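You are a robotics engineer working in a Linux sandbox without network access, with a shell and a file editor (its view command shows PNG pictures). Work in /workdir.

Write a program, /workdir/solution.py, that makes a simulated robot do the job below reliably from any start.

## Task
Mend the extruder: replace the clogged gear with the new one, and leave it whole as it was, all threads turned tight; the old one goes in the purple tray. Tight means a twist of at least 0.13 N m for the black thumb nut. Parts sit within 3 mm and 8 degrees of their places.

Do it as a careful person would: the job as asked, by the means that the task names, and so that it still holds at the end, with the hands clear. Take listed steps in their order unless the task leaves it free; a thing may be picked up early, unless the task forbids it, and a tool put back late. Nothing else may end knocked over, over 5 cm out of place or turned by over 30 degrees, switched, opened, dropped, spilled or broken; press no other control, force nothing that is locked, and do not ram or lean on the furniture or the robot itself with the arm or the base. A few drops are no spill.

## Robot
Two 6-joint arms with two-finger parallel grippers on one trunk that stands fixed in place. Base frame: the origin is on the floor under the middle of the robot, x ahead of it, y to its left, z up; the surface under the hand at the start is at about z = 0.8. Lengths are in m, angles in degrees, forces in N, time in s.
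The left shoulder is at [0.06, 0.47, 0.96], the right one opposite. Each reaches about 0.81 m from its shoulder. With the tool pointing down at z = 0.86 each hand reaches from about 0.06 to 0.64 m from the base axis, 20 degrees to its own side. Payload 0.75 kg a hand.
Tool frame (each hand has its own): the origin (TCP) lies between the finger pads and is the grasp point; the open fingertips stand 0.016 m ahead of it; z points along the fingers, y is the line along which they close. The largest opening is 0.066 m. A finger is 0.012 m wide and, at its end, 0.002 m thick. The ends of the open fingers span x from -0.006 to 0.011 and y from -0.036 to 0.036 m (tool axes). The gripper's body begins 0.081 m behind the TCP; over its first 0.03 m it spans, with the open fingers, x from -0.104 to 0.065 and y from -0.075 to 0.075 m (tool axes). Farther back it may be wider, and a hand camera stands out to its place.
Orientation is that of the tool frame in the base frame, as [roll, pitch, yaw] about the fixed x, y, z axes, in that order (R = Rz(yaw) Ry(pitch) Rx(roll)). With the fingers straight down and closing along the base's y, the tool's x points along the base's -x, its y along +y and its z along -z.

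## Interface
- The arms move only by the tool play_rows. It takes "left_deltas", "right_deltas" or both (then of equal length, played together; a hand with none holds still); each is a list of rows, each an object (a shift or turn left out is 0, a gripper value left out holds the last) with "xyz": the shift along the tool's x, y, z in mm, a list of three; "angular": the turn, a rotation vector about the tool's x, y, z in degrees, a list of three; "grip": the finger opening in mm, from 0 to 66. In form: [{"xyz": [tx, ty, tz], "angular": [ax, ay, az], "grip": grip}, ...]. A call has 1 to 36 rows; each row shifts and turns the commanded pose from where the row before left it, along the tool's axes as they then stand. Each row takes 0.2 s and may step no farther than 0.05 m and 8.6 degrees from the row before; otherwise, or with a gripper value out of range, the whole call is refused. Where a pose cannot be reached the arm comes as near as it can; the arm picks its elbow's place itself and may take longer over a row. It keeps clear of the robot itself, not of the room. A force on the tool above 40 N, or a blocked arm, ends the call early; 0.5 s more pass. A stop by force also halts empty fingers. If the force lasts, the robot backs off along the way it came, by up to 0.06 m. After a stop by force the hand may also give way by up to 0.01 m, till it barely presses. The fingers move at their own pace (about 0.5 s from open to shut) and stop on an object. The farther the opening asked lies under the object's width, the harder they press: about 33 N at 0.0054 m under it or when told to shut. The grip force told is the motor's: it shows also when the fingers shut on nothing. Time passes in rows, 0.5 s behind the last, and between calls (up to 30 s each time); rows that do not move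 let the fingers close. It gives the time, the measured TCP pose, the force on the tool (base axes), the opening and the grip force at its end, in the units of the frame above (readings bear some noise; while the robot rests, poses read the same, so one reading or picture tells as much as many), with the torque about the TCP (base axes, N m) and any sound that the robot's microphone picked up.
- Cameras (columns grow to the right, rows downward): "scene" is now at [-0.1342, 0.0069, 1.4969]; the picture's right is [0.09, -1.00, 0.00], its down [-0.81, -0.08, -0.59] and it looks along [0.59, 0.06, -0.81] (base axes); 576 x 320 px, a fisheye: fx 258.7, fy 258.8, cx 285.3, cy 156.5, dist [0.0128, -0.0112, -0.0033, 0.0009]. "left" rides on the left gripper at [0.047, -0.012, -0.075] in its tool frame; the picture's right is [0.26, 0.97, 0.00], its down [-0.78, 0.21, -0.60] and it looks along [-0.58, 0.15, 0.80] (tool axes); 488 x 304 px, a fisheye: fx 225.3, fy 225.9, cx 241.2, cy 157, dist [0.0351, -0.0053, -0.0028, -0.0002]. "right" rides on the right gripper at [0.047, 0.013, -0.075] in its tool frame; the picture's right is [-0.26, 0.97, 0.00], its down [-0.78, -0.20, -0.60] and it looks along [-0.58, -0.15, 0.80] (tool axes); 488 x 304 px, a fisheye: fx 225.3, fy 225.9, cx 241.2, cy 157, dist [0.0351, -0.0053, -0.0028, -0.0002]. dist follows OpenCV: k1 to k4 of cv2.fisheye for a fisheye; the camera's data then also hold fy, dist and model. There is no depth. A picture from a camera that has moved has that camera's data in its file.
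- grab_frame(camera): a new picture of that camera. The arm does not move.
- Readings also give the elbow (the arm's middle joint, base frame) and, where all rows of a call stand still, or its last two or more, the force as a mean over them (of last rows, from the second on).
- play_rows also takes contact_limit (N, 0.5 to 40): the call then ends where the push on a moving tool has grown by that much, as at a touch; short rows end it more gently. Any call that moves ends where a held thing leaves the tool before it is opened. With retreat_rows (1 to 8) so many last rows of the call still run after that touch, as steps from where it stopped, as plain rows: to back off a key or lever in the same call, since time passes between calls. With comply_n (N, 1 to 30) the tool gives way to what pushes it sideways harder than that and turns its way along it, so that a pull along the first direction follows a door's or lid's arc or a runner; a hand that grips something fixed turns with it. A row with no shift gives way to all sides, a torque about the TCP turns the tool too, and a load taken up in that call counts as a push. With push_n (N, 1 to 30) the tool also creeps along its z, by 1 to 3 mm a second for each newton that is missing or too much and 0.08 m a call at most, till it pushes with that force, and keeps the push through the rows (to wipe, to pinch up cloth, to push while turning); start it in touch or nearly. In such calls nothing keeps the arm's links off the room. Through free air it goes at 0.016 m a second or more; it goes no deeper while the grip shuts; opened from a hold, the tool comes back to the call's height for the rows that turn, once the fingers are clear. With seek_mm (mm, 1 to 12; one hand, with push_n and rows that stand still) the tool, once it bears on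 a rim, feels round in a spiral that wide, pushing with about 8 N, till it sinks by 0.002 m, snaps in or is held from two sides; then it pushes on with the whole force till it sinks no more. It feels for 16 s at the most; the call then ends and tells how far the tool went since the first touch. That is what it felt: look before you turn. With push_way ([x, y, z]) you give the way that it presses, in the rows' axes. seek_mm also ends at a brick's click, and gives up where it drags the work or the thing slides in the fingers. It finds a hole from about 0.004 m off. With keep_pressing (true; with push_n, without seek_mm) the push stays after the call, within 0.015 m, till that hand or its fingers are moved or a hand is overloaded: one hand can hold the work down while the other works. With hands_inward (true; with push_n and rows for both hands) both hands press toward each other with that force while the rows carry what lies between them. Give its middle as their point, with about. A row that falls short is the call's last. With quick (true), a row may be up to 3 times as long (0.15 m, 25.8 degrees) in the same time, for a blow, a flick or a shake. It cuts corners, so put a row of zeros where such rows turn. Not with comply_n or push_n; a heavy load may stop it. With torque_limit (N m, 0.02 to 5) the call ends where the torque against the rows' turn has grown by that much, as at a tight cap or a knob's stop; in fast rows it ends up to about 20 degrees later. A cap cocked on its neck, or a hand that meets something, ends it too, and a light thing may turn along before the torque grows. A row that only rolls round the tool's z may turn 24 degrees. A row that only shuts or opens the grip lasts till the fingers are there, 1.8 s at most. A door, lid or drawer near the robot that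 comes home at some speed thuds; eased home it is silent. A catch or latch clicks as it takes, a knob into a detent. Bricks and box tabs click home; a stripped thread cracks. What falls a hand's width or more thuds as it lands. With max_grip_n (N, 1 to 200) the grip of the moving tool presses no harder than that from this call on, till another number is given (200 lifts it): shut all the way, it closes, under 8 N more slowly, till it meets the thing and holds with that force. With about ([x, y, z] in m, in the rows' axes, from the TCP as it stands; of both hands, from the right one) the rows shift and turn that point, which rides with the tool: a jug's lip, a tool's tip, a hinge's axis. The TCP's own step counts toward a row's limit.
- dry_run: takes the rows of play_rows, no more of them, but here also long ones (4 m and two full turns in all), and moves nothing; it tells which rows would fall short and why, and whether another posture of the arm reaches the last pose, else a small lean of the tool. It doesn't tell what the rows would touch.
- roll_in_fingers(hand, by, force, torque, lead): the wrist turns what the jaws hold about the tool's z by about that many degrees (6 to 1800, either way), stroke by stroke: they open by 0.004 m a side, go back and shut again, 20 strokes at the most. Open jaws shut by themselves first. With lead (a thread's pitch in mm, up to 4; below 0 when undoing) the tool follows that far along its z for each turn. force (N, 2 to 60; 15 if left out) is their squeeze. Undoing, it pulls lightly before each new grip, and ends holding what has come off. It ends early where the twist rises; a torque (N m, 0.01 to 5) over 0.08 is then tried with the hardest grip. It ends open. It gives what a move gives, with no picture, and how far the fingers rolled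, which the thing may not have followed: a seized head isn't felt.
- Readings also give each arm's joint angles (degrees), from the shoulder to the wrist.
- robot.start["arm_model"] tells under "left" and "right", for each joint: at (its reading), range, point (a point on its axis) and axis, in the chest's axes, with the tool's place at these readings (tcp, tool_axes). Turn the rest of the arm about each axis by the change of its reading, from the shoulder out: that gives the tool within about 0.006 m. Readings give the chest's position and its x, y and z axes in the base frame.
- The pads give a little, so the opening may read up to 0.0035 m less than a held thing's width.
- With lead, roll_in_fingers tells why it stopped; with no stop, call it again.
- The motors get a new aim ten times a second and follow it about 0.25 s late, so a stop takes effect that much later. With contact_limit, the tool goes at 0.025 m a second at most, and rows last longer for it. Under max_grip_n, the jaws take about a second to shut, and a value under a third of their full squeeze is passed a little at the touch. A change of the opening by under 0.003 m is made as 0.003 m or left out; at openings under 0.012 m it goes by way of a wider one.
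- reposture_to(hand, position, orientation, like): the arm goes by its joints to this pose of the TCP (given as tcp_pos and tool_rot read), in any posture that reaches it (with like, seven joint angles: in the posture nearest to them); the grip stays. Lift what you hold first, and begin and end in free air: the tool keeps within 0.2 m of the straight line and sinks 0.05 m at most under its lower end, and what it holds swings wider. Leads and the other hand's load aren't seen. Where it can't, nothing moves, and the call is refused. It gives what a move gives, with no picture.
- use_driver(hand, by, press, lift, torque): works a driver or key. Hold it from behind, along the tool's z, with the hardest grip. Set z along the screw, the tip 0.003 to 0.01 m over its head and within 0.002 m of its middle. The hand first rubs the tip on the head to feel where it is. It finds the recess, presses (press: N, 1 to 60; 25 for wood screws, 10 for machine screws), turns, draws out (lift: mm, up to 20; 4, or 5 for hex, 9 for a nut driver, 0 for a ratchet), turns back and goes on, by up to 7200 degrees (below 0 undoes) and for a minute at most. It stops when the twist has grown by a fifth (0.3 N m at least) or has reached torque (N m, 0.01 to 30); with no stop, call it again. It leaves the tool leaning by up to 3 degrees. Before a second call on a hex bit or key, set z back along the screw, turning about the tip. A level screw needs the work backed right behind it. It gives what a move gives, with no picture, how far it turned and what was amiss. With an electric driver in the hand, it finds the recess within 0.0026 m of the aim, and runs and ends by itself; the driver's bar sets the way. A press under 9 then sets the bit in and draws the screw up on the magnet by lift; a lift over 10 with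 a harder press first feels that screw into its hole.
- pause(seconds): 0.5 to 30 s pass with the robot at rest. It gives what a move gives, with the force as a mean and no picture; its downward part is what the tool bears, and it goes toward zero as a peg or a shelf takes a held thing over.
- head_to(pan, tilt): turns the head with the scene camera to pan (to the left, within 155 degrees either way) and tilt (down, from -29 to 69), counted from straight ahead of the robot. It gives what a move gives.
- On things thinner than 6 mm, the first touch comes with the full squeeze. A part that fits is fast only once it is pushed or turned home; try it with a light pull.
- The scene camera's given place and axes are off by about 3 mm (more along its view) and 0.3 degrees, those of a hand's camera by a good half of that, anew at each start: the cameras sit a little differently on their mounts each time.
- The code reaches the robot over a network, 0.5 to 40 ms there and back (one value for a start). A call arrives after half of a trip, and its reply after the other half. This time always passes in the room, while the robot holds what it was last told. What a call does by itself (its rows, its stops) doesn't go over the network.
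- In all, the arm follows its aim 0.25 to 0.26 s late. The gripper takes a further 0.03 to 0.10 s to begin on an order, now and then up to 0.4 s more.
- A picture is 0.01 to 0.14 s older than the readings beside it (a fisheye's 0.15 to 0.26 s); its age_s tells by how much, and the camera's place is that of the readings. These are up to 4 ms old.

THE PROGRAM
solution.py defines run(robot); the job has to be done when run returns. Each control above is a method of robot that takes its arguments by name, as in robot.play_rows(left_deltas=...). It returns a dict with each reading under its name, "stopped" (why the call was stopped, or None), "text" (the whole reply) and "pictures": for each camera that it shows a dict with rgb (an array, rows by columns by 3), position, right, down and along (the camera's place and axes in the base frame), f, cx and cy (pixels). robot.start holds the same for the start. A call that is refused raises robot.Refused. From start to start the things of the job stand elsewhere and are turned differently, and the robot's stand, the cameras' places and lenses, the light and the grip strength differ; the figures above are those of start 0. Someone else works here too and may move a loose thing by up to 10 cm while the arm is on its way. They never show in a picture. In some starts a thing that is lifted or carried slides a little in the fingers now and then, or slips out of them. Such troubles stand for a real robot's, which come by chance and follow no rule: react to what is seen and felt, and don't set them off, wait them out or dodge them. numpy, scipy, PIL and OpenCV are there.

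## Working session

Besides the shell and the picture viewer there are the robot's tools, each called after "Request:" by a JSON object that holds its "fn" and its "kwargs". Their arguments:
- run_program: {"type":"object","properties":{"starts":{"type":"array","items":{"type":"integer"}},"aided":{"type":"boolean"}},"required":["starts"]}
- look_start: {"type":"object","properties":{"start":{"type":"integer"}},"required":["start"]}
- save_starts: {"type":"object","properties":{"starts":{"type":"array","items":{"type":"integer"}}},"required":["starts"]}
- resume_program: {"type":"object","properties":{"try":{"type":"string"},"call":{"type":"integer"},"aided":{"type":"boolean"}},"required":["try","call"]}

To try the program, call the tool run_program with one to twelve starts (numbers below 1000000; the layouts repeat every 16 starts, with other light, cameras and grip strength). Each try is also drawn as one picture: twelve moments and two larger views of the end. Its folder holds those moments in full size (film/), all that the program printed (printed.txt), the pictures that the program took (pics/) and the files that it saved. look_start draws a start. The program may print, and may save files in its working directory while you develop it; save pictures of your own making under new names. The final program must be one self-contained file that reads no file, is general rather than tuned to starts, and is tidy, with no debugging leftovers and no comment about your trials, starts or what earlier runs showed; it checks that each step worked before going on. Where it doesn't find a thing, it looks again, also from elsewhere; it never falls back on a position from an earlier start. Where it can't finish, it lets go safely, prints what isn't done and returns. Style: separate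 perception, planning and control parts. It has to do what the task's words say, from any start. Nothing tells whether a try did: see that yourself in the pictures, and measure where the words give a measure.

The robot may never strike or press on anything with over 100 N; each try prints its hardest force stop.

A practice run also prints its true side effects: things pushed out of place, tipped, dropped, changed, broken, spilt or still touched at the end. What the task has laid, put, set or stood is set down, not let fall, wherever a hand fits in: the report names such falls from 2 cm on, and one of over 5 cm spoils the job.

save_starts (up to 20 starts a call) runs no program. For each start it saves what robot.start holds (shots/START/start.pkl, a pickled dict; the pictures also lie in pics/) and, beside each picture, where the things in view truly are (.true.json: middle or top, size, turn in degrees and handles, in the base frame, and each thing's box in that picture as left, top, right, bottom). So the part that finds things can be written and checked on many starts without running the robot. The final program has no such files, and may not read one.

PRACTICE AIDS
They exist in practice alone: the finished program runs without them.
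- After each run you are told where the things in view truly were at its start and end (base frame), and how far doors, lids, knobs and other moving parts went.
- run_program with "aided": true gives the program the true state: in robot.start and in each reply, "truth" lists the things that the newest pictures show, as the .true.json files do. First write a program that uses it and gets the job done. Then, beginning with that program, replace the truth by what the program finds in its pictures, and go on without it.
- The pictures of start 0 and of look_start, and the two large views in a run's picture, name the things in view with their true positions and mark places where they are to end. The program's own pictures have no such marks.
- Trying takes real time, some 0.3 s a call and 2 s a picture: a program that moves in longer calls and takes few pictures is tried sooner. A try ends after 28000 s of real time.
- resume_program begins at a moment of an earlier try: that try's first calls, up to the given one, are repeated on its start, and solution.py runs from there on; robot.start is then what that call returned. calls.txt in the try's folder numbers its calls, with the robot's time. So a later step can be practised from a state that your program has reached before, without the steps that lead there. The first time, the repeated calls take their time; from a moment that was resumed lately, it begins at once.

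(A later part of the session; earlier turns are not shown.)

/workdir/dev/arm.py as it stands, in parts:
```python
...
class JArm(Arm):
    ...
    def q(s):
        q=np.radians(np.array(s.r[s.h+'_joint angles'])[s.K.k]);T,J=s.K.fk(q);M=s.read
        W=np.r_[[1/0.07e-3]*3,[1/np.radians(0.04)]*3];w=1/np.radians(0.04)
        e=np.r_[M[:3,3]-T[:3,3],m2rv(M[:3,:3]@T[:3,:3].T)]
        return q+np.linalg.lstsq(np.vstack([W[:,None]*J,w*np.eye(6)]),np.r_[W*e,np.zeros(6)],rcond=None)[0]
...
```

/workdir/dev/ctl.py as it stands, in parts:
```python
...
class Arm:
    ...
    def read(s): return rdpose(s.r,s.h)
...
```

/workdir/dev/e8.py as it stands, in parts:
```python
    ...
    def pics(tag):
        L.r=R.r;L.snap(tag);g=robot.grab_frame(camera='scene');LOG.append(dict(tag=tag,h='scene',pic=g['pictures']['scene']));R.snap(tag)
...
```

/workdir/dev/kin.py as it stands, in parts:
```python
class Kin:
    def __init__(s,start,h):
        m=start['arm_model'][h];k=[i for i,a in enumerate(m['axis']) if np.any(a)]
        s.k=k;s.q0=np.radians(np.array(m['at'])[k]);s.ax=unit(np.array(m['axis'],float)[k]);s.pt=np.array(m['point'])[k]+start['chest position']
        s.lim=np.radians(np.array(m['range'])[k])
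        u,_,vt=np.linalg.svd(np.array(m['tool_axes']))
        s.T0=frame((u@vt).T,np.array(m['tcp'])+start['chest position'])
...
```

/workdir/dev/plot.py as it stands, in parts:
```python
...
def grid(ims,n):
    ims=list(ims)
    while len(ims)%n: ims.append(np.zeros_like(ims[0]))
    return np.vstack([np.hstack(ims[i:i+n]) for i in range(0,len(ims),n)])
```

View /workdir/dev/a.png

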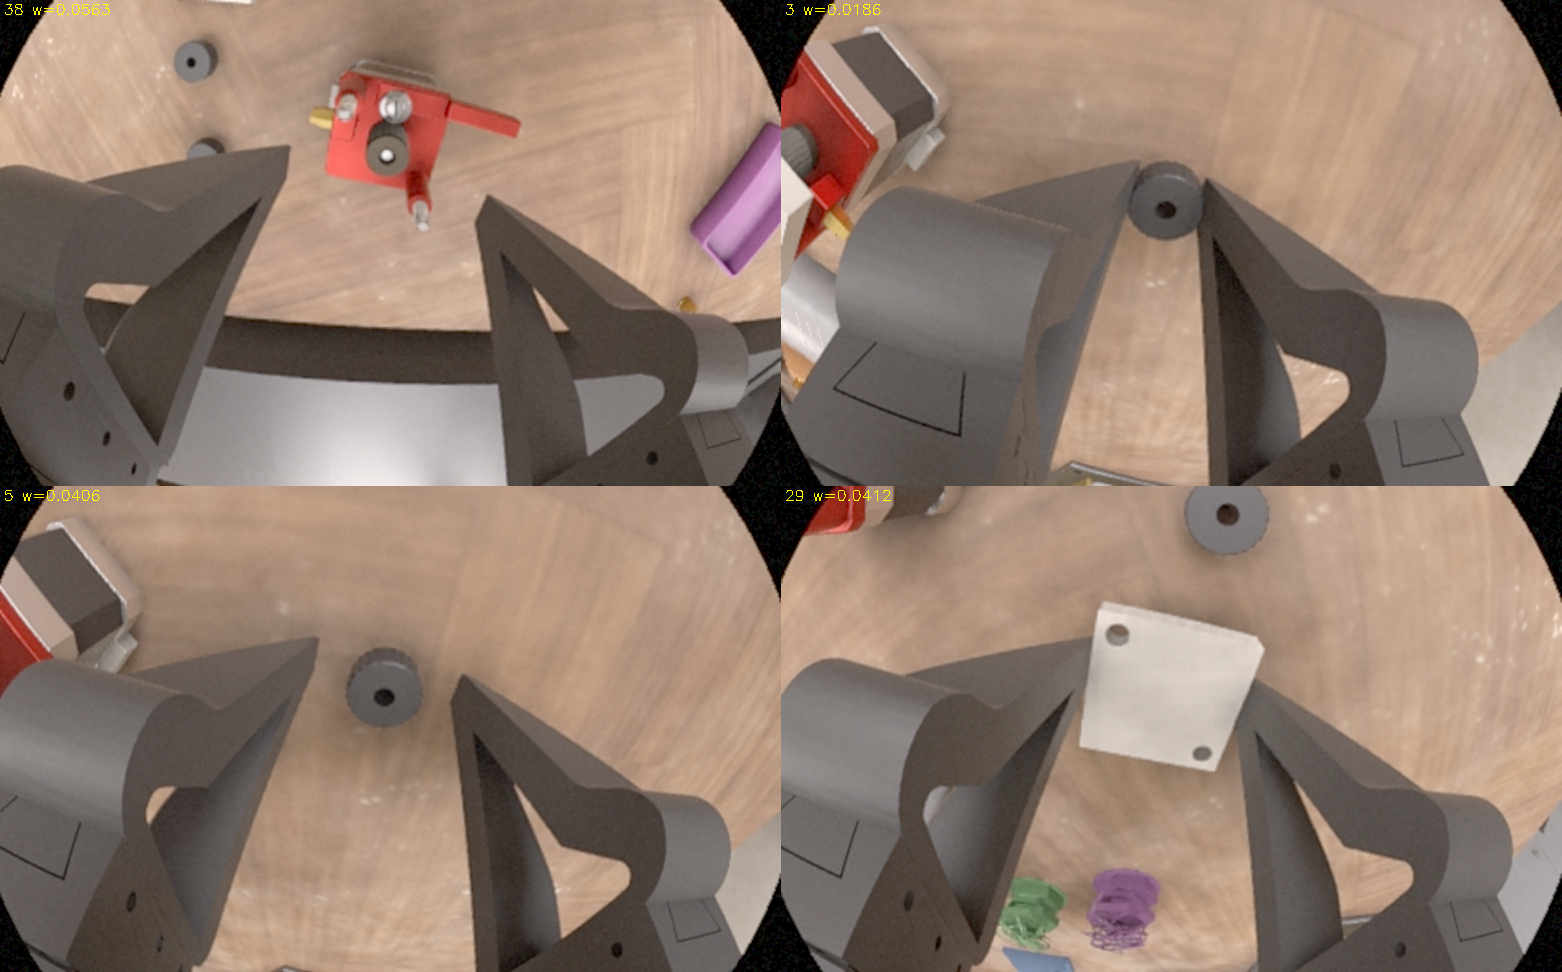

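```bash
mkdir -p /workdir/src && cd /workdir && cat > src/a_geometry.py <<'EOF'
"""Replaces the clogged gear of the extruder and screws it together again.

Lengths are in mm and angles in degrees. A pose is a 4 x 4 matrix.
"""
import cv2
import numpy as np
from scipy.spatial import ConvexHull
from scipy.spatial.transform import Rotation


# ---------------------------------------------------------------- geometry

def turn(vector):
    """Rotation matrix of a rotation vector."""
    return cv2.Rodrigues(np.radians(np.asarray(vector, float)))[0]


def turn_vector(rotation):
    return np.degrees(Rotation.from_matrix(rotation).as_rotvec())


def frame(rotation=np.eye(3), position=(0, 0, 0)):
    pose = np.eye(4)
    pose[:3, :3], pose[:3, 3] = rotation, position
    return pose


def shift(x=0., y=0., z=0.):
    return frame(position=(x, y, z))


def spin(angle):
    return frame(turn([0, 0, angle]))


def inverse(pose):
    return frame(pose[:3, :3].T, -pose[:3, :3].T @ pose[:3, 3])


def apply(pose, points):
    return np.asarray(points, float) @ pose[:3, :3].T + pose[:3, 3]


def norm(vectors):
    return np.linalg.norm(vectors, axis=-1)


def unit(vectors):
    return vectors / np.maximum(norm(vectors), 1e-12)[..., None]


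def wrap(angle, period=360):
    return (angle + period / 2) % period - period / 2


def bearing(vector):
    return np.degrees(np.arctan2(vector[1], vector[0]))


def heading(angle):
    return np.array([np.cos(np.radians(angle)), np.sin(np.radians(angle))])


def yaw_of(pose):
    return bearing(pose[:2, 0])


def angle_between(a, b):
    return np.degrees(np.arctan2(norm(np.cross(a, b)), np.dot(a, b)))


def swing(a, b):
    """The smallest rotation that takes direction a to direction b."""
    return turn(unit(np.cross(a, b)) * angle_between(a, b))


def nearest_rotation(matrix):
    u, _, vt = np.linalg.svd(np.array(matrix, float))
    return u @ vt


def difference(a, b):
    """Shift and rotation vector from pose b to pose a."""
    return np.r_[a[:3, 3] - b[:3, 3], turn_vector(a[:3, :3] @ b[:3, :3].T)]


EOF
cat > src/b_solids.py <<'EOF'
# ---------------------------------------------------------------- perception: shapes

class Block:
    """A convex solid of one colour."""

    def __init__(self, corners, colour, sharp=True):
        corners = np.array(corners, float)
        self.colour, self.sharp = colour, sharp
        self.middle = corners.mean(0)
        self.planes = np.unique(ConvexHull(corners).equations.round(6) + 0., axis=0)
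        on = abs(corners @ self.planes[:, :3].T + self.planes[:, 3]) < 1e-3
        self.lines = [(corners[i], corners[j]) for i in range(len(corners)) for j in range(i)
                      if (on[i] & on[j]).sum() >= 2]

    def hit(self, eye, rays):
        slope = rays @ self.planes[:, :3].T
        slope[abs(slope) < 1e-9] = 1e-9
        reach = -(self.planes[:, :3] @ eye + self.planes[:, 3]) / slope
        enter = np.where(slope < 0, reach, -np.inf).max(1)
        leave = np.where(slope > 0, reach, np.inf).min(1)
        return np.where((enter < leave) & (enter > 0), enter, np.inf)

    def edges(self, eye, step):
        points, ways = [], []
        for a, b in self.lines:
            count = int(norm(b - a) / step)
            points.append(np.linspace(a, b, count + 2)[1:-1])
            ways.append(np.tile(unit(b - a), (count, 1)))
        return np.vstack(points), np.vstack(ways)


class Rod:
    """An upright cylinder of one colour."""

    def __init__(self, x, y, diameter, low, high, colour, sharp=True):
        self.colour, self.sharp = colour, sharp
        self.middle = np.array([x, y, (low + high) / 2])
        self.radius, self.ends = diameter / 2, (low, high)

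    def hit(self, eye, rays):
        off = eye[:2] - self.middle[:2]
        a, b = np.maximum((rays[:, :2] ** 2).sum(1), 1e-12), rays[:, :2] @ off
        square = b * b - a * (off @ off - self.radius ** 2)
        root = np.sqrt(np.maximum(square, 0))
        climb = np.where(abs(rays[:, 2]) < 1e-9, 1e-9, rays[:, 2])
        caps = [(z - eye[2]) / climb for z in self.ends]
        enter = np.maximum((-b - root) / a, np.minimum(*caps))
        leave = np.minimum((-b + root) / a, np.maximum(*caps))
        return np.where((square > 0) & (enter < leave) & (enter > 0), enter, np.inf)

    def edges(self, eye, step):
        angles = np.linspace(0, 360, max(10, int(2 * np.pi * self.radius / step)), endpoint=False)
        rim, along = self.middle[:2] + self.radius * heading(angles).T, heading(angles + 90).T
        near = self.ends[int(eye[2] > self.middle[2])]
        ends = self.ends if self.ends[1] - self.ends[0] > .1 else [near]
        points = [np.c_[rim, 0 * angles + z] for z in ends]
        ways = [np.c_[along, 0 * angles] for _ in ends]
        off = eye[:2] - self.middle[:2]
        if norm(off) > 1.1 * self.radius:
            heights = np.linspace(*self.ends, int((self.ends[1] - self.ends[0]) / step) + 2)[1:-1]
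            for side in (-1, 1):
                angle = bearing(off) + side * np.degrees(np.arccos(self.radius / norm(off)))
                foot = self.middle[:2] + self.radius * heading(angle)
                points.append(np.c_[np.tile(foot, (len(heights), 1)), heights])
                ways.append(np.tile([0., 0, 1], (len(heights), 1)))
        return np.vstack(points), np.vstack(ways)


def box(xs, ys, zs, colour, sharp=True):
    return Block([(x, y, z) for x in xs for y in ys for z in zs], colour, sharp)


def square(side, bevel, zs, colour, sharp=True):
    a, b = side / 2, side / 2 - bevel
    return Block([(i * x, j * y, z) for x, y in ((a, b), (b, a)) for i in (-1, 1) for j in (-1, 1) for z in zs],
                 colour, sharp)


def disc(x, y, diameter, z, colour):
    return Rod(x, y, diameter, z, z + .02, colour)


EOF
cat > src/d_fit.py <<'EOF'
# ---------------------------------------------------------------- perception: pictures

class Picture:
    """A fisheye picture with the pose of its camera and the bodies that ride in front of it."""

    def __init__(self, data, pose=None, riders=()):
        self.rgb = np.asarray(data['rgb']).astype(np.float32)
        self.height, self.width = self.rgb.shape[:2]
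        self.focus = np.array([data['f'], data['fy']])
        self.centre = np.array([data['cx'], data['cy']])
        self.lens = np.array(data['dist'])
        self.pose = camera_pose(data) if pose is None else pose
        self.riders = list(riders)
        self.log = np.log(cv2.GaussianBlur(self.rgb, (0, 0), .6) + 8)

    def bend(self, angle):
        return angle * np.polyval([*self.lens[::-1], 1], angle ** 2)

    def project(self, points):
        seen = apply(inverse(self.pose), points)
        off = np.maximum(norm(seen[..., :2]), 1e-9)
        return seen[..., :2] * (self.bend(np.arctan2(off, seen[..., 2])) / off)[..., None] * self.focus + self.centre

    def rays(self, pixels):
        flat = (np.asarray(pixels, float) - self.centre) / self.focus
        bent = angle = np.maximum(norm(flat), 1e-9)
        for _ in range(5):
            angle = angle * bent / self.bend(angle)
        rays = np.concatenate([flat * (np.sin(angle) / bent)[..., None], np.cos(angle)[..., None]], -1)
        return rays @ self.pose[:3, :3].T

    def on_level(self, pixels, z):
        rays, eye = self.rays(pixels), self.pose[:3, 3]
        return eye + rays * ((z - eye[2]) / np.minimum(rays[..., 2], -1e-3))[..., None]

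    def holds(self, pixels, margin=5):
        inside = (pixels > margin) & (pixels < [self.width - margin, self.height - margin])
        return inside.all(-1) & (norm(pixels - self.centre) < .49 * self.width - margin)

    @staticmethod
    def sample(image, pixels):
        pixels = pixels.astype(np.float32)
        return cv2.remap(image, pixels[..., 0], pixels[..., 1], cv2.INTER_LINEAR, borderMode=cv2.BORDER_REPLICATE)

    def cast(self, bodies, rays):
        """Distance to the first solid along each ray, and its number (the last number: none)."""
        reach = []
        for solids, pose in bodies:
            eye, turned = apply(inverse(pose), self.pose[:3, 3]), rays @ pose[:3, :3]
            reach += [solid.hit(eye, turned) for solid in solids]
        reach = np.array(reach + [np.full(len(rays), 1e9)])
        return reach.min(0), reach.argmin(0)


def camera_pose(data):
    axes = nearest_rotation([data['right'], data['down'], data['along']]).T
    return frame(axes, 1000 * np.array(data['position']))


class Outline:
    """Points on the visible edges of a body, with the change of colour expected across each."""

    def __init__(self, picture, solids, pose, others=(), spacing=2.5):
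        bodies = [(solids, pose), *others, *picture.riders]
        every = [solid for group, _ in bodies for solid in group]
        eye = apply(inverse(pose), picture.pose[:3, 3])
        pieces = [s.edges(eye, spacing * norm(s.middle - eye) / picture.focus[0]) for s in solids if s.sharp]
        points, ways = (np.vstack(piece) for piece in zip(*pieces))
        sight = apply(pose, points) - picture.pose[:3, 3]
        seen = picture.cast(bodies, unit(sight))[0] > norm(sight) - .3
        points, ways = points[seen], ways[seen]
        pixels = picture.project(apply(pose, points))
        normals = unit(picture.project(apply(pose, points + .01 * ways)) - pixels)[:, ::-1] * [-1, 1]
        beside = np.vstack([pixels + step * normals for step in (-2.2, -.4, .4, 2.2)])
        found = picture.cast(bodies, picture.rays(beside))[1].reshape(4, -1)
        shades = np.log(np.array([solid.colour for solid in every] + [WOOD]) + 8.)[found]
        change = shades[2] - shades[1]
        clean = (shades[0] == shades[1]).all(1) & (shades[2] == shades[3]).all(1)
        own = (found[1] < len(solids)) | (found[2] < len(solids))
        keep = clean & own & (norm(change) > .45) & picture.holds(pixels)
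        if picture.riders and len(points):
            ring = np.vstack([pixels + 3 * heading(angle) for angle in (0, 90, 180, 270)])
            covered = picture.cast(picture.riders, picture.rays(ring))[0] < 1e8
            keep &= ~covered.reshape(4, -1).any(0)
        self.points, self.pixels, self.normals, self.change = points[keep], pixels[keep], normals[keep], change[keep]
        self.picture = picture

    def __len__(self):
        return len(self.points)

    def contrast(self, pixels, gap=1.2):
        """The share of the expected change that shows across each of its pixels (one row a point)."""
        step, log = gap * self.normals[:, None], self.picture.log
        change = Picture.sample(log, pixels + step) - Picture.sample(log, pixels - step)
        return (change * self.change[:, None]).sum(-1) / (self.change ** 2).sum(-1)[:, None]

    def best_slide(self, radius):
        """The slide in the picture that lays the most points on fitting edges, and their share."""
        steps = np.arange(-radius, radius + .1, 1.5)
        slides = np.stack(np.meshgrid(steps, steps), -1).reshape(-1, 2)
        score = np.clip(self.contrast(self.pixels[:, None] + slides, 1.6) / .45, -.3, 1).mean(0)
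        return slides[score.argmax()], score.max()

    def measure(self, radius):
        """How far along its normal each point's edge lies, and how clear that edge is."""
        steps = np.arange(-radius, radius + .01, .5)
        contrast = self.contrast(self.pixels[:, None] + steps[:, None] * self.normals[:, None])
        best = (np.minimum(contrast, 1.2) * (1 - .3 * (steps / radius) ** 2)).argmax(1)
        offset, clear = steps[best], np.clip((contrast[np.arange(len(self)), best] - .1) / .25, 0, 1)
        across = np.linspace(-2.2, 2.2, 12)
        for _ in range(2):
            line = self.pixels[:, None] + (offset[:, None] + across)[..., None] * self.normals[:, None]
            colours = Picture.sample(self.picture.rgb, line)
            jump = colours[:, -1] - colours[:, 0]
            share = ((colours - colours[:, :1]) * jump[:, None]).sum(-1) / ((jump ** 2).sum(-1)[:, None] + 1)
            offset = offset + np.clip(4.4 * (.5 - np.clip(share, 0, 1).mean(1)), -.7, .7)
        return offset, clear


def slide_onto(picture, solids, pose, radius, yaws=(0,), others=()):
    """The pose, moved within the level it stands on and turned by one of the yaws, that suits the picture best."""
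    best, best_score = pose, -1
    for yaw in yaws:
        turned = pose @ spin(yaw)
        outline = Outline(picture, solids, turned, others, 3.5)
        if len(outline) >= 8:
            slide, score = outline.best_slide(radius)
            if score > best_score:
                middle = apply(turned, outline.points.mean(0))
                was, now = picture.project(middle) + [(0, 0), slide]
                way = picture.rays(now) - picture.rays(was)
                best, best_score = shift(*way * norm(middle - picture.pose[:3, 3])) @ turned, score
    return best, best_score


def fit(picture, solids, pose, doubt, radii=(5, 3, 2, 1.5), others=(), prior=None):
    """Draws a body's pose onto the edges in the picture.

    The doubt (three shifts and three turns in the body's axes) says how far it may be from the prior.
    Gives the pose and the share of its outline that was found.
    """
    prior = pose if prior is None else prior
    pivot = shift(*np.mean([solid.middle for solid in solids if solid.sharp], 0))
    stiffness = np.diag(1 / np.array(doubt, float) ** 2)
    share = 0.

    def moved(base, step):
        return base @ pivot @ frame(turn(step[3:]), step[:3]) @ inverse(pivot)

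    for radius in radii:
        outline = Outline(picture, solids, pose, others)
        if len(outline) < 8:
            return pose, 0.
        offset, clear = outline.measure(radius)

        def misses(trial):
            return ((picture.project(apply(trial, outline.points)) - outline.pixels) * outline.normals).sum(1) - offset

        start = misses(pose)
        slopes = np.array([(misses(moved(pose, .01 * axis)) - start) / .01 for axis in np.eye(6)]).T
        away = difference(inverse(prior @ pivot) @ pose @ pivot, np.eye(4))
        step = np.zeros(6)
        for scale in radius * np.array([1, .5, .3, .25, .25]):
            weight = clear / (1 + ((start + slopes @ step) / scale) ** 2) ** 2 / (.25 * radius + .3) ** 2
            step = -np.linalg.solve(slopes.T @ (weight[:, None] * slopes) + stiffness,
                                    slopes.T @ (weight * start) + stiffness @ away)
        pose = moved(pose, step)
        share = np.mean(clear * (abs(start + slopes @ step) < .9))
    return pose, share


EOF
cat > dev/t5.py <<'EOF'
import sys,pickle,glob
for f in ('a_geometry','b_solids','d_fit'): exec(open('src/%s.py'%f).read())
from scipy.optimize import least_squares
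np.set_printoptions(suppress=True,precision=1,linewidth=160)
L=pickle.load(open('runs/016_start7/log.pkl','rb'))
def tool(r,h): return frame(Rotation.from_euler('xyz',r[h+'_tool_rot'],degrees=True).as_matrix(),1000*np.array(r[h+'_tcp_pos']))
# picks in the 1.6x montage: (side, name) -> pixel
V={38:((0,0),{(-1,'tp'):(290,146),(-1,'tm'):(287,177),(1,'tp'):(488,196),(1,'tm'):(476,226)},{(-1,'in'):[(165,460),(226,318)],(1,'in'):[(508,486),(492,345)],(-1,'out'):[(85,180),(180,160)],(1,'out'):[(640,310),(570,255)]}),
5:((0,486),{(-1,'tp'):(319,638),(-1,'tm'):(315,672),(1,'tp'):(463,675),(1,'tm'):(451,703)},{(-1,'in'):[(205,960),(258,820)],(1,'in'):[(477,970),(464,830)],(-1,'out'):[(125,675),(220,653)],(1,'out'):[(630,790),(550,733)]}),
3:((781,0),{(-1,'tp'):(1140,161),(1,'tp'):(1209,179)},{(-1,'in'):[(1048,475),(1090,330)],(1,'in'):[(1212,485),(1204,330)],(-1,'out'):[(970,198),(1060,175)],(1,'out'):[(1380,296),(1300,238)]})}
def res(x):
    P=dict(tp=x[0:3],tm=x[3:6],**{'in':np.r_[x[6:8],-45],'out':np.r_[x[8:10],-25]});r=[]
    for k,(o,pts,lines) in V.items():
        l=L[k];p=Picture(l['pic']);T=tool(l['r'],'left');w=l['r']['left_width']*500+(x[10] if k==3 else 0)
        W=lambda s,q:apply(T,[q[0],s*(q[1]+w),q[2]])
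        px=lambda u:(np.array(u)-o+.5)/1.6-.5
        for (s,n),u in pts.items(): r+=list(p.project(W(s,P[n]))-px(u))
        for (s,n),us in lines.items():
            a=W(s,P['tm' if n=='in' else 'tp']);b=W(s,P[n]);e=p.pose[:3,3];N=unit(np.cross(a-e,b-e))
            r+=[225*N@p.rays(px(u)) for u in us]
    return np.array(r)
s=least_squares(res,[6,0,16,-6,0,16,-15,0,10,25,0.5]);print(s.x,s.fun.std(),s.fun)
EOF
python3 dev/t5.py
```

```text
[  8.5   1.   18.4  -1.1  -0.1  16.4 -24.7   7.3   2.2  62.4  -0.3] 1.9356197544285738 [ 1.7 -1.5  2.   0.7  1.7 -2.4  0.5 -2.9  3.7 -0.9  2.3  3.2  0.8  0.5  4.3  3.9 -1.2  1.6 -0.5  1.6 -0.3  0.5 -1.3  1.6  0.6 -2.5 -1.   0.1 -0.1  1.4 -2.9
 -1.4 -1.3  1.1 -1.4  0.4 -1.9 -1.  -1.8 -1.4 -3.9 -0.3 -2.8 -2.4]
```

```bash
cd /workdir && cat > dev/lib.py <<'EOF'
import sys,pickle,glob,time
sys.path.insert(0,'/workdir/dev')
for f in ('a_geometry','b_solids','c_models','d_fit'): exec(open('/workdir/src/%s.py'%f).read())
from plot import grid,plot
np.set_printoptions(suppress=True,precision=2,linewidth=180)
def tool(r,h): return frame(Rotation.from_euler('xyz',r[h+'_tool_rot'],degrees=True).as_matrix(),1000*np.array(r[h+'_tcp_pos']))
def mm(T): T=T.copy();T[:3,3]*=1000;return T
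def overlay(pic,items,crop=(150,0,330,170),sc=2.8,tag='',gamma=.7):
    x0,y0,x1,y1=crop
    M=np.array([[sc,0,-sc*x0],[0,sc,-sc*y0]],float)
    im=cv2.warpAffine((255*(pic.rgb[:,:,::-1]/255)**gamma).astype(np.uint8),M,(int((x1-x0)*sc),int((y1-y0)*sc)),flags=cv2.INTER_CUBIC)
    for px,c in zip(items,[(0,255,0),(255,100,0),(0,255,255),(255,0,255)]):
        for p in px@M[:,:2].T+M[:,2]: cv2.circle(im,tuple(np.round(p*16).astype(int)),14,c,-1,cv2.LINE_AA,4)
    cv2.putText(im,tag,(3,14),0,.5,(0,255,255));return im
def save(ims,n): cv2.imwrite('/workdir/dev/a.png',grid(ims,n))
EOF
cat > src/c_models.py <<'EOF'
WOOD, RED, WHITE, BLACK = (140, 100, 76), (140, 27, 22), (205, 188, 175), (45, 40, 39)
STEEL, BRASS, SOOT, VOID = (170, 155, 150), (200, 150, 65), (65, 55, 45), (14, 12, 11)
EOF
cat > dev/t6.py <<'EOF'
exec(open('dev/lib.py').read())
L=pickle.load(open('runs/016_start7/log.pkl','rb'));L0=pickle.load(open('runs/014_start7/log.pkl','rb'))
S=[L[i] for i in (33,35,36,37,3,16,5,6,32,31)]+[L0[i] for i in (0,3,4)]
def fingers(x,w):
    xp,xm,zt,y0,xa,xb,yo,yi,th=x[:9]
    c=[(xp,0,zt),(xm,0,zt),(xp,th,zt),(xm,th,zt),(xa,yi,-30),(xb,yi,-30),(xa,yo,-30),(xb,yo,-30)]
    return [Block([(a,s*(b+y0+w/2)+x[9],z) for a,b,z in c],BLACK) for s in (-1,1)],c
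x=np.array([6,-6,16,0,11,-12,28,0,2,0.])
def corners(x,w): c=np.array(fingers(x,w)[1],float);return np.vstack([np.c_[c[:,0],s*(c[:,1]+x[3]+w/2)+x[9],c[:,2]] for s in (-1,1)])
ims=[]
for rad in (14,10,6,4,3,2):
    A=[];B=[]
    for l in S:
        p=Picture(l['pic']);T=tool(l['r'],'left');w=l['r']['left_width']*1000
        F=fingers(x,w)[0];o=Outline(p,F,T,spacing=4);off,cl=o.measure(rad)
        C=corners(x,w);pairs=[(i,j) for i in range(16) for j in range(i) if i//8==j//8]
        a=C[[i for i,j in pairs]];b=C[[j for i,j in pairs]]
        t=((o.points[:,None]-a)*(b-a)).sum(-1)/((b-a)**2).sum(-1);d=norm(o.points[:,None]-a-t[...,None]*(b-a));k=d.argmin(1);t=t[np.arange(len(k)),k]
        def f(x):
            C=corners(x,w);a=C[[i for i,j in pairs]][k];b=C[[j for i,j in pairs]][k]
            return ((p.project(apply(T,a+t[:,None]*(b-a)))-o.pixels)*o.normals).sum(1)-off
        r=f(x);J=np.array([(f(x+.01*e)-r)/.01 for e in np.eye(10)]).T;W=np.sqrt(cl*(o.points[:,2]>-18)/(1+(r/(.4*rad))**2))
        A.append(J*W[:,None]);B.append(r*W)
        if rad==2 and len(ims)<9: ims.append(overlay(p,[o.pixels],(80,40,400,260),1.6,'w%.1f'%w))
    A=np.vstack(A);B=np.concatenate(B);x-=np.linalg.solve(A.T@A+2*np.eye(10),A.T@B);print(rad,x,np.median(abs(B[B!=0])))
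save(ims,3)
EOF
python3 dev/t6.py
```

```text
14 [ 10.04  -1.01  14.89   0.05  12.65 -14.02  28.3    3.12   2.63  -0.73] 4.4992040214800015
10 [  9.77  -0.22  16.07   0.1   16.56 -15.64  28.76   4.1    2.1   -0.77] 1.7877488706468871
6 [  9.75  -0.24  16.48   0.18  17.66 -15.96  26.46   4.2    1.75  -0.7 ] 1.0123300890768985
4 [  9.72  -0.32  16.75   0.24  18.25 -15.96  24.95   4.16   1.65  -0.66] 0.8119856502350196
3 [  9.72  -0.41  16.97   0.31  18.63 -15.82  23.9    4.04   1.49  -0.64] 0.6812079172310255
2 [  9.72  -0.53  17.23   0.39  18.88 -15.71  23.2    3.92   1.25  -0.62] 0.5329599752368703
```

View /workdir/dev/a.png

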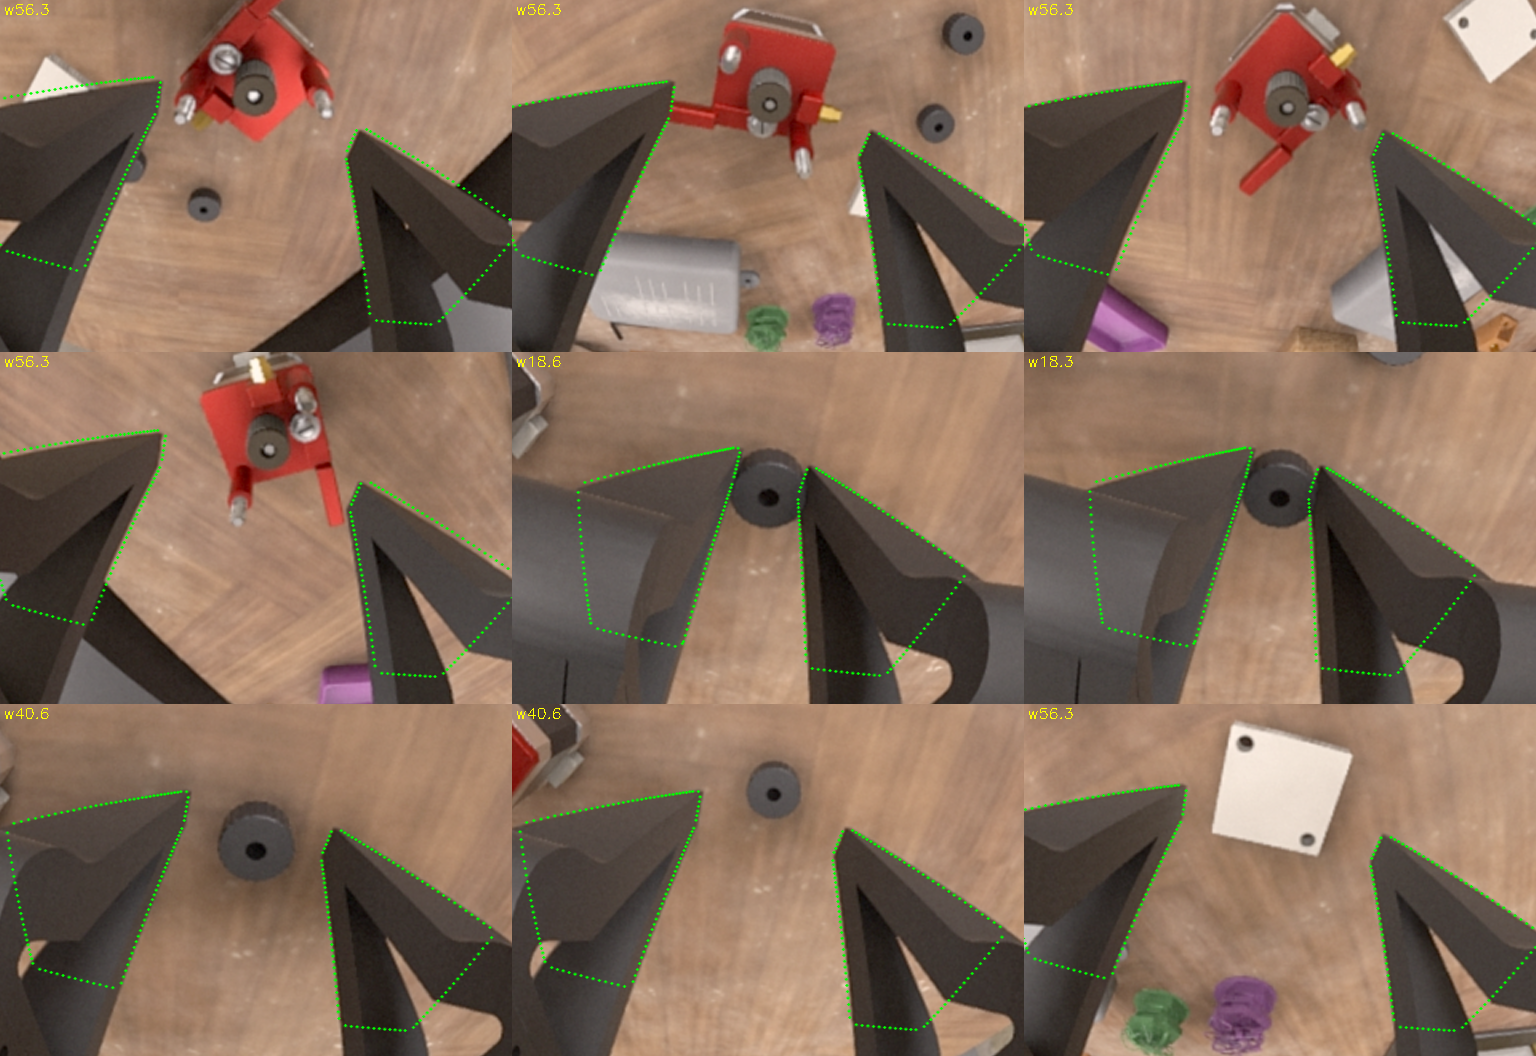

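```bash
cd /workdir && cat > dev/t7.py <<'EOF'
exec(open('dev/lib.py').read())
def fingers(x,w):
    xp,xm,zt,y0,xa,xb,yo,yi,th=x[:9]
    c=[(xp,0,zt),(xm,0,zt),(xp,th,zt),(xm,th,zt),(xa,yi,-30),(xb,yi,-30),(xa,yo,-30),(xb,yo,-30)]
    return [Block([(a,s*(b+y0+w/2),z) for a,b,z in c],BLACK) for s in (-1,1)]
x=[9.72,-0.53,17.23,0.39,18.88,-15.71,23.2,3.92,1.25]
for h in ('left','right'):
    O=[];MT=[]
    for s in range(16):
        st=pickle.load(open(f'shots/{s}/start.pkl','rb'));p=Picture(st['pictures'][h]);T=tool(st,h)
        N,sh=fit(p,fingers(x,st[h+'_width']*1000),T,(3,3,3,.01,.01,.01),(8,5,3,2,2));O.append(np.r_[(inverse(T)@N)[:3,3],sh]);MT.append(difference(inverse(T)@p.pose,np.eye(4)))
    O=np.array(O);print(h,O.mean(0),O.std(0));print(O.T.round(1));print('mount',np.mean(MT,0),np.std(MT,0))
EOF
python3 dev/t7.py
cat > dev/t8.py <<'EOF'
exec(open('dev/lib.py').read())
L=pickle.load(open('runs/016_start7/log.pkl','rb'));L0=pickle.load(open('runs/014_start7/log.pkl','rb'));M=mm(L[-1]['M'])
def fingers(w):
    c=[(9.7,0,17.2),(-.5,0,17.2),(9.7,1.3,17.2),(-.5,1.3,17.2),(24,5,-50),(-22,5,-50),(24,33,-50),(-22,33,-50)]
    return [Block([(a,s*(b+.4+w/2),z) for a,b,z in c],BLACK) for s in (-1,1)]
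P0=dict(side=42,bev=1.,post=7.5,stud=4,lx0=14,lx1=20,ly=-45,lz0=48,lz1=53,idl=12,iz=54,ix=13.7,bore=5.5,hole=5.5,nb=5,gd=15,nd=20,cs=42,cb=.5,nz=76)
def model(p,st):
    m=[square(42,5,(0,40),WOOD,False),square(p['side'],p['bev'],(40,44),RED),box((13,21),(-19,8),(44,49),RED,False),box((p['lx0'],p['lx1']),(p['ly'],-18.5),(p['lz0'],p['lz1']),RED),
       Rod(p['ix'],0,p['idl'],49,p['iz'],STEEL),box((-1.5,9),(12.5,21),(44,53),RED,False),box((1,7),(21,29),(45.5,51.5),WOOD,False),Rod(0,0,p['gd'],44,64,SOOT)]
    for s in (-15.5,15.5): m+=[Rod(s,s,p['post'],44,65,RED),Rod(s,s,p['stud'],65,78,STEEL)]
    if st>0: m+=[square(p['cs'],p['cb'],(65,73),WHITE)]
    if st==1: m+=[disc(s,s,p['hole'],73,(110,100,95)) for s in (-15.5,15.5)]
    if st==2:
        for s in (-15.5,15.5): m+=[Rod(s,s,p['nd'],p['nz'],86,BLACK),Rod(s,s,9,73,76,BLACK,False),disc(s,s,p['nb'],86,VOID)]
    return m
M0=frame(turn([0,0,-40]),[356,114,800])
S=[(L[i],0,M) for i in range(33,39)]+[(L[i],1,M) for i in range(20,25)]+[(L0[i],2,M0) for i in range(0,7)]
p=dict(P0);keys=list(p);poses=[];pics=[]
for l,st,T in S:
    pic=Picture(l['pic'],riders=[(fingers(l['r']['left_width']*1000),tool(l['r'],'left'))]);pics.append(pic)
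    t=time.time();T,sc=slide_onto(pic,model(p,st),T,20,(-8,0,8));t1=time.time();T,sh=fit(pic,model(p,st),T,(10,10,10,4,4,10),(8,5,3,2,1.5));poses.append(T);print(l['tag'],'%.2f %.2f'%(sc,sh),'%.2f %.2f'%(t1-t,time.time()-t1),apply(T,[0,0,65]),T[:2,2]*57.3,'%.1f'%yaw_of(T))
def flat(m,eye):
    return np.vstack([np.array([a for ln in s.lines for a in ln]) if isinstance(s,Block) else np.array([[*s.middle[:2],s.radius],[*s.ends,0]]) for s in m])
for it in range(4):
    H=np.eye(len(keys))*1.;g=np.zeros(len(keys))
    for n,(l,st,_) in enumerate(S):
        pic=pics[n];m=model(p,st);poses[n]=T=fit(pic,m,poses[n],(10,10,10,4,4,10),(2,1.5))[0];o=Outline(pic,m,T);off,cl=o.measure(1.5)
        eye=apply(inverse(T),pic.pose[:3,3]);steps=[2.5*norm(s.middle-eye)/pic.focus[0] for s in m]
        from scipy.spatial import cKDTree
        def dense(m): return pic.project(apply(T,np.vstack([s.edges(eye,.05)[0] for s in m if s.sharp]))),np.vstack([s.edges(eye,.05)[0] for s in m if s.sharp])
        J=[]
        for k in keys:
            q=dict(p);q[k]+=.3;px,P3=dense(model(q,st));j=cKDTree(P3).query(o.points)[1];J.append(((px[j]-o.pixels)*o.normals).sum(1)/.3)
        Jp=[((pic.project(apply(T@frame(turn(e[3:]*.01),e[:3]*.01),o.points))-o.pixels)*o.normals).sum(1)/.01 for e in np.eye(6)]
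        W=np.sqrt(cl/(1+(off/.5)**2));J=np.array(J).T*W[:,None];Jp=np.array(Jp).T*W[:,None];Q=np.linalg.qr(Jp)[0];J-=Q@(Q.T@J)
        H+=J.T@J;g+=J.T@(off*W)
    fixed=[keys.index(k) for k in ('cs',)];H[fixed,fixed]+=1e6
    d=np.linalg.solve(H,g)
    for k,v in zip(keys,d): p[k]=max(p[k]+v,.05) if k in('bev','cb') else p[k]+v
print({k:round(float(v),2) for k,v in p.items()})
save([overlay(pics[n],[Outline(pics[n],model(p,S[n][1]),poses[n]).pixels],sc=2.1,tag=S[n][0]['tag']) for n in (0,1,2,3,4,5,6,9,11,12,16,17)],4)
EOF
python3 dev/t8.py
```

```text
left [-1.47 -0.03  0.89  0.65] [1.33 1.09 1.28 0.03]
[[-1.6 -4.1 -1.8  0.   0.1 -1.8 -2.5  0.2 -1.3 -0.9 -1.7  1.2 -1.2 -2.9 -3.1 -2.1]
 [-0.4  0.  -2.  -0.8 -2.2  0.7 -0.5 -0.1  0.8 -0.2  1.  -0.8  2.3  0.7  0.1  1. ]
 [ 1.1  1.5  1.8 -1.8 -1.   2.3  2.7  0.2 -0.5  1.1  0.6 -0.4  2.   2.3  0.5  1.9]
 [ 0.7  0.7  0.6  0.7  0.7  0.6  0.6  0.6  0.7  0.7  0.6  0.6  0.7  0.6  0.7  0.6]]
mount [ 47.25 -12.22 -74.36 -31.18 -23.98  72.42] [0.89 0.6  0.21 0.05 0.07 0.06]
right [-1.18  0.29 -1.44  0.67] [1.81 1.28 1.63 0.01]
[[-5.1 -0.2 -0.6 -1.3 -0.2 -1.8  0.3 -1.2  2.9  1.  -1.  -2.3 -2.1 -2.2 -1.2 -4. ]
 [ 0.9  1.3  0.3  1.5 -1.4 -0.2  0.8  2.6 -1.6 -1.6  2.3 -1.4  0.1  0.8 -0.1  0.3]
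 [ 1.9 -2.  -0.7 -3.2 -0.6 -0.6 -2.8 -1.  -1.6 -1.6 -4.  -2.1 -1.2 -3.5 -2.2  2.1]
 [ 0.7  0.7  0.7  0.7  0.7  0.7  0.7  0.7  0.7  0.7  0.7  0.7  0.6  0.7  0.7  0.6]]
mount [ 46.82  12.51 -75.32 -25.72 -33.36 100.79] [0.9  0.99 0.11 0.05 0.08 0.06]
open150 0.75 0.64 0.07 0.05 [356.41 124.61 863.15] [-2.31 -0.17] -17.5
open90 0.84 0.72 0.06 0.04 [356.09 123.83 865.32] [-3.19 -0.17] -17.5
open30 0.85 0.73 0.05 0.04 [355.03 125.16 862.84] [-1.86  0.38] -18.3
open-30 0.87 0.67 0.06 0.04 [354.56 126.77 862.72] [-2.87  2.46] -17.9
open-90 0.84 0.71 0.06 0.04 [355.4  126.45 862.9 ] [-2.16  1.04] -17.2
open-150 0.74 0.69 0.06 0.05 [356.87 125.63 863.33] [-1.72 -0.45] -17.3
c120 0.98 0.89 0.04 0.05 [357.32 124.07 865.7 ] [-1.95 -1.18] -18.8
c30 0.94 0.95 0.04 0.05 [354.9  125.19 865.85] [-3.06  0.68] -18.8
c-60 0.97 0.93 0.04 0.04 [356.71 127.19 865.81] [-1.87  0.52] -18.6
cpre 0.94 0.90 0.04 0.05 [354.25 125.51 865.49] [-3.08  0.39] -18.7
cov 0.93 0.89 0.05 0.05 [354.39 125.19 865.43] [-2.6   0.52] -18.7
hover 0.82 0.86 0.06 0.05 [355.2  116.04 865.15] [-0.52  0.26] -40.3
j150 0.93 0.84 0.08 0.10 [358.09 114.2  864.9 ] [-1.25  0.14] -40.1
j75 0.89 0.87 0.09 0.09 [355.67 114.25 865.33] [-0.24  0.24] -39.9
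j0 0.91 0.83 0.09 0.08 [355.29 116.02 865.13] [0.01 1.07] -40.8
j-75 0.92 0.90 0.08 0.08 [357.05 116.84 864.67] [-1.05  1.34] -40.4
j-150 0.92 0.77 0.08 0.07 [357.62 115.97 864.26] [-0.81  0.6 ] -40.1
s0 0.85 0.83 0.07 0.06 [357.73 116.17 864.06] [-0.82  0.72] -40.3
{'side': 41.61, 'bev': 1.73, 'post': 8.5, 'stud': 4.39, 'lx0': 13.79, 'lx1': 20.35, 'ly': -45.41, 'lz0': 45.05, 'lz1': 51.35, 'idl': 10.86, 'iz': 52.34, 'ix': 13.81, 'bore': 5.52, 'hole': 5.52, 'nb': 5.25, 'gd': 14.78, 'nd': 19.83, 'cs': 42.0, 'cb': 0.32, 'nz': 76.32}
```

View /workdir/dev/a.png

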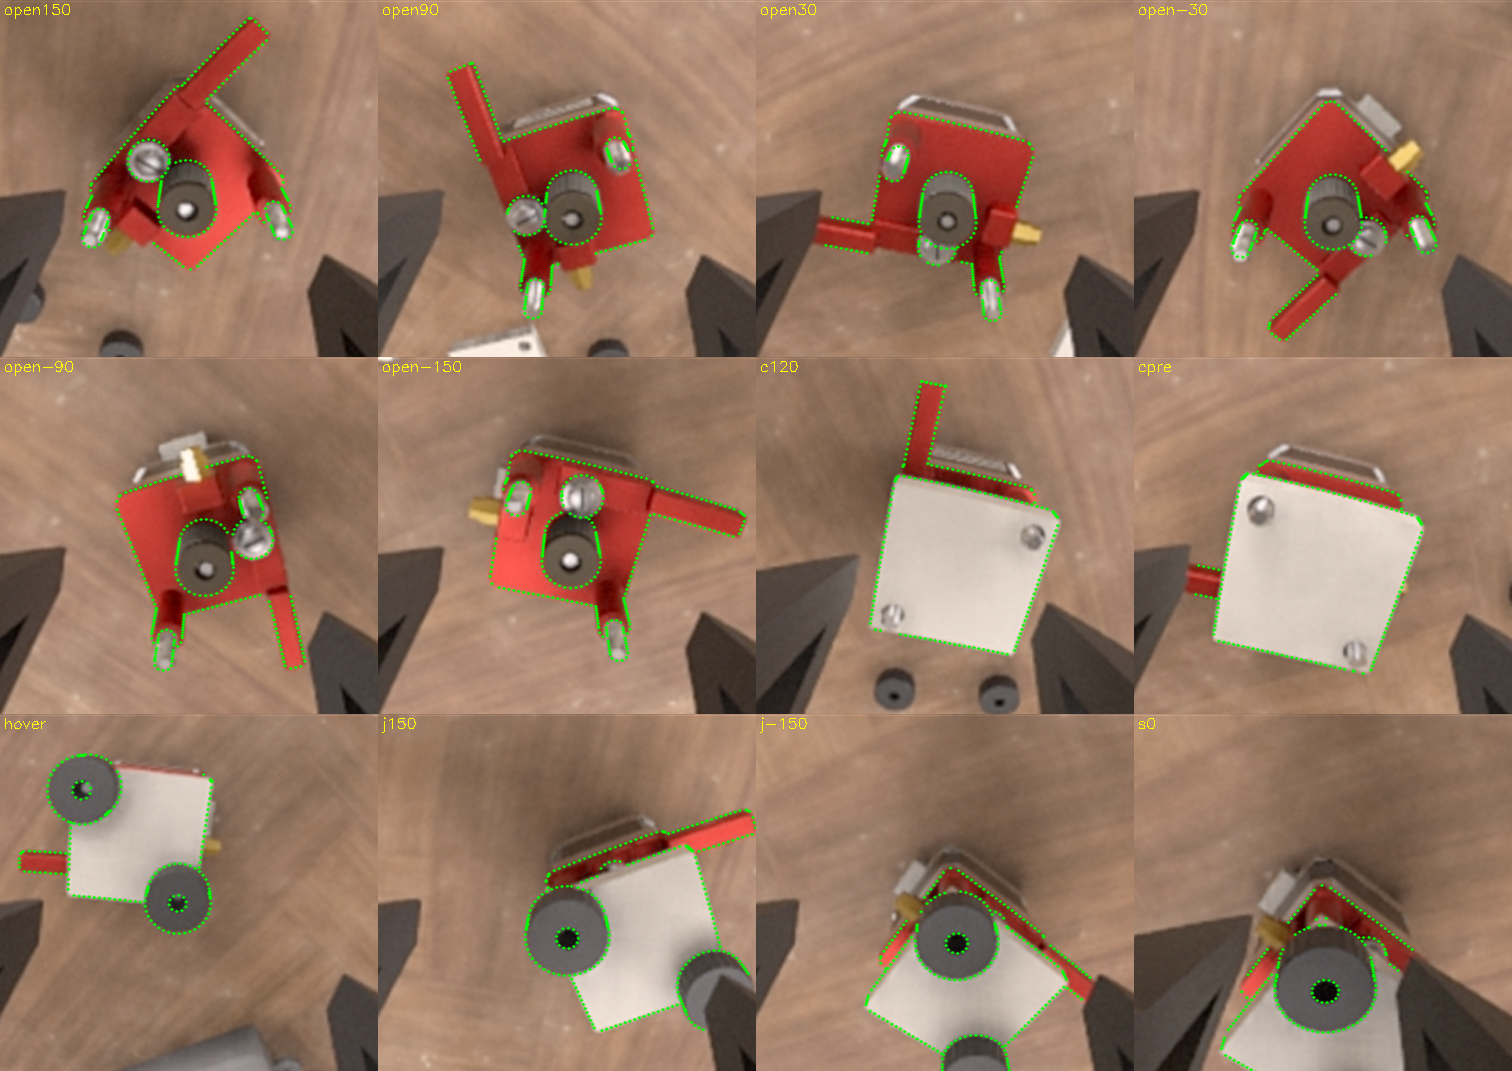

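```bash
cd /workdir && python3 - <<'EOF'
s=open('dev/t8.py').read()
s=s.replace("nz=76)","nz=76,pz0=40,pz1=44,sp=15.5,az=49,ax=21,gz=64)").replace("(40,44),RED),box((13,21),(-19,8),(44,49),RED,False)","(p['pz0'],p['pz1']),RED),box((13,p['ax']),(-19,8),(44,p['az']),RED)").replace("square(42,5,(0,40),WOOD,False)","square(42,5,(0,39),WOOD,False)").replace("p['gd'],44,64","p['gd'],44,p['gz']")
s=s.replace("for s in (-15.5,15.5): m+=[Rod(s,s,p['post']","for s in (-p['sp'],p['sp']): m+=[Rod(s,s,p['post']").replace("for k in ('cs',)","for k in ('cs','sp','gz')").replace(";print(l['tag'],'%.2f %.2f'%(sc,sh)",";(l['tag'],'%.2f %.2f'%(sc,sh)").replace("range(4)","range(7)")
s=s.replace("save([","for (l,_,_),T in zip(S,poses): print(l['tag'],apply(T,[0,0,65]),T[:2,2]*57.3,'%.1f'%yaw_of(T))\nsave([")
open('dev/t8.py','w').write(s)
EOF
python3 dev/t8.py
```

```text
{'side': 42.24, 'bev': 2.27, 'post': 8.63, 'stud': 4.6, 'lx0': 13.78, 'lx1': 20.33, 'ly': -45.39, 'lz0': 45.03, 'lz1': 51.46, 'idl': 10.8, 'iz': 52.38, 'ix': 13.76, 'bore': 5.53, 'hole': 5.53, 'nb': 5.26, 'gd': 14.73, 'nd': 19.8, 'cs': 42.0, 'cb': 0.34, 'nz': 76.35, 'pz0': 42.34, 'pz1': 42.99, 'sp': 15.5, 'az': 45.65, 'ax': 20.78, 'gz': 64.0}
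open150 [356.88 124.43 864.29] [-1.22  0.27] -17.9
open90 [356.06 123.54 866.22] [-2.38  0.17] -17.5
open30 [354.77 125.43 864.53] [-0.76  0.71] -17.9
open-30 [354.91 126.64 864.09] [-1.6   1.02] -17.9
open-90 [355.91 127.15 864.94] [-2.26  1.19] -17.4
open-150 [357.55 125.8  864.96] [-1.45  0.02] -17.8
c120 [357.34 123.99 865.83] [-2.12 -0.47] -18.7
c30 [354.89 125.26 865.93] [-2.5  -0.13] -18.7
c-60 [356.73 127.26 865.96] [-2.37 -0.43] -18.5
cpre [354.15 125.55 865.72] [-2.03  0.33] -18.8
cov [354.24 125.24 865.74] [-1.66  0.58] -18.8
hover [355.21 115.97 864.96] [-0.7   0.49] -40.3
j150 [358.28 114.22 865.15] [-1.8   0.25] -40.6
j75 [355.6  114.22 864.98] [-0.05  0.51] -40.0
j0 [355.27 116.06 865.1 ] [-0.21  0.71] -40.6
j-75 [357.2  116.94 864.64] [-1.69  0.77] -40.3
j-150 [358.06 116.01 864.65] [-1.51  0.55] -40.3
s0 [358.27 116.15 864.38] [-1.67  0.79] -40.3
```

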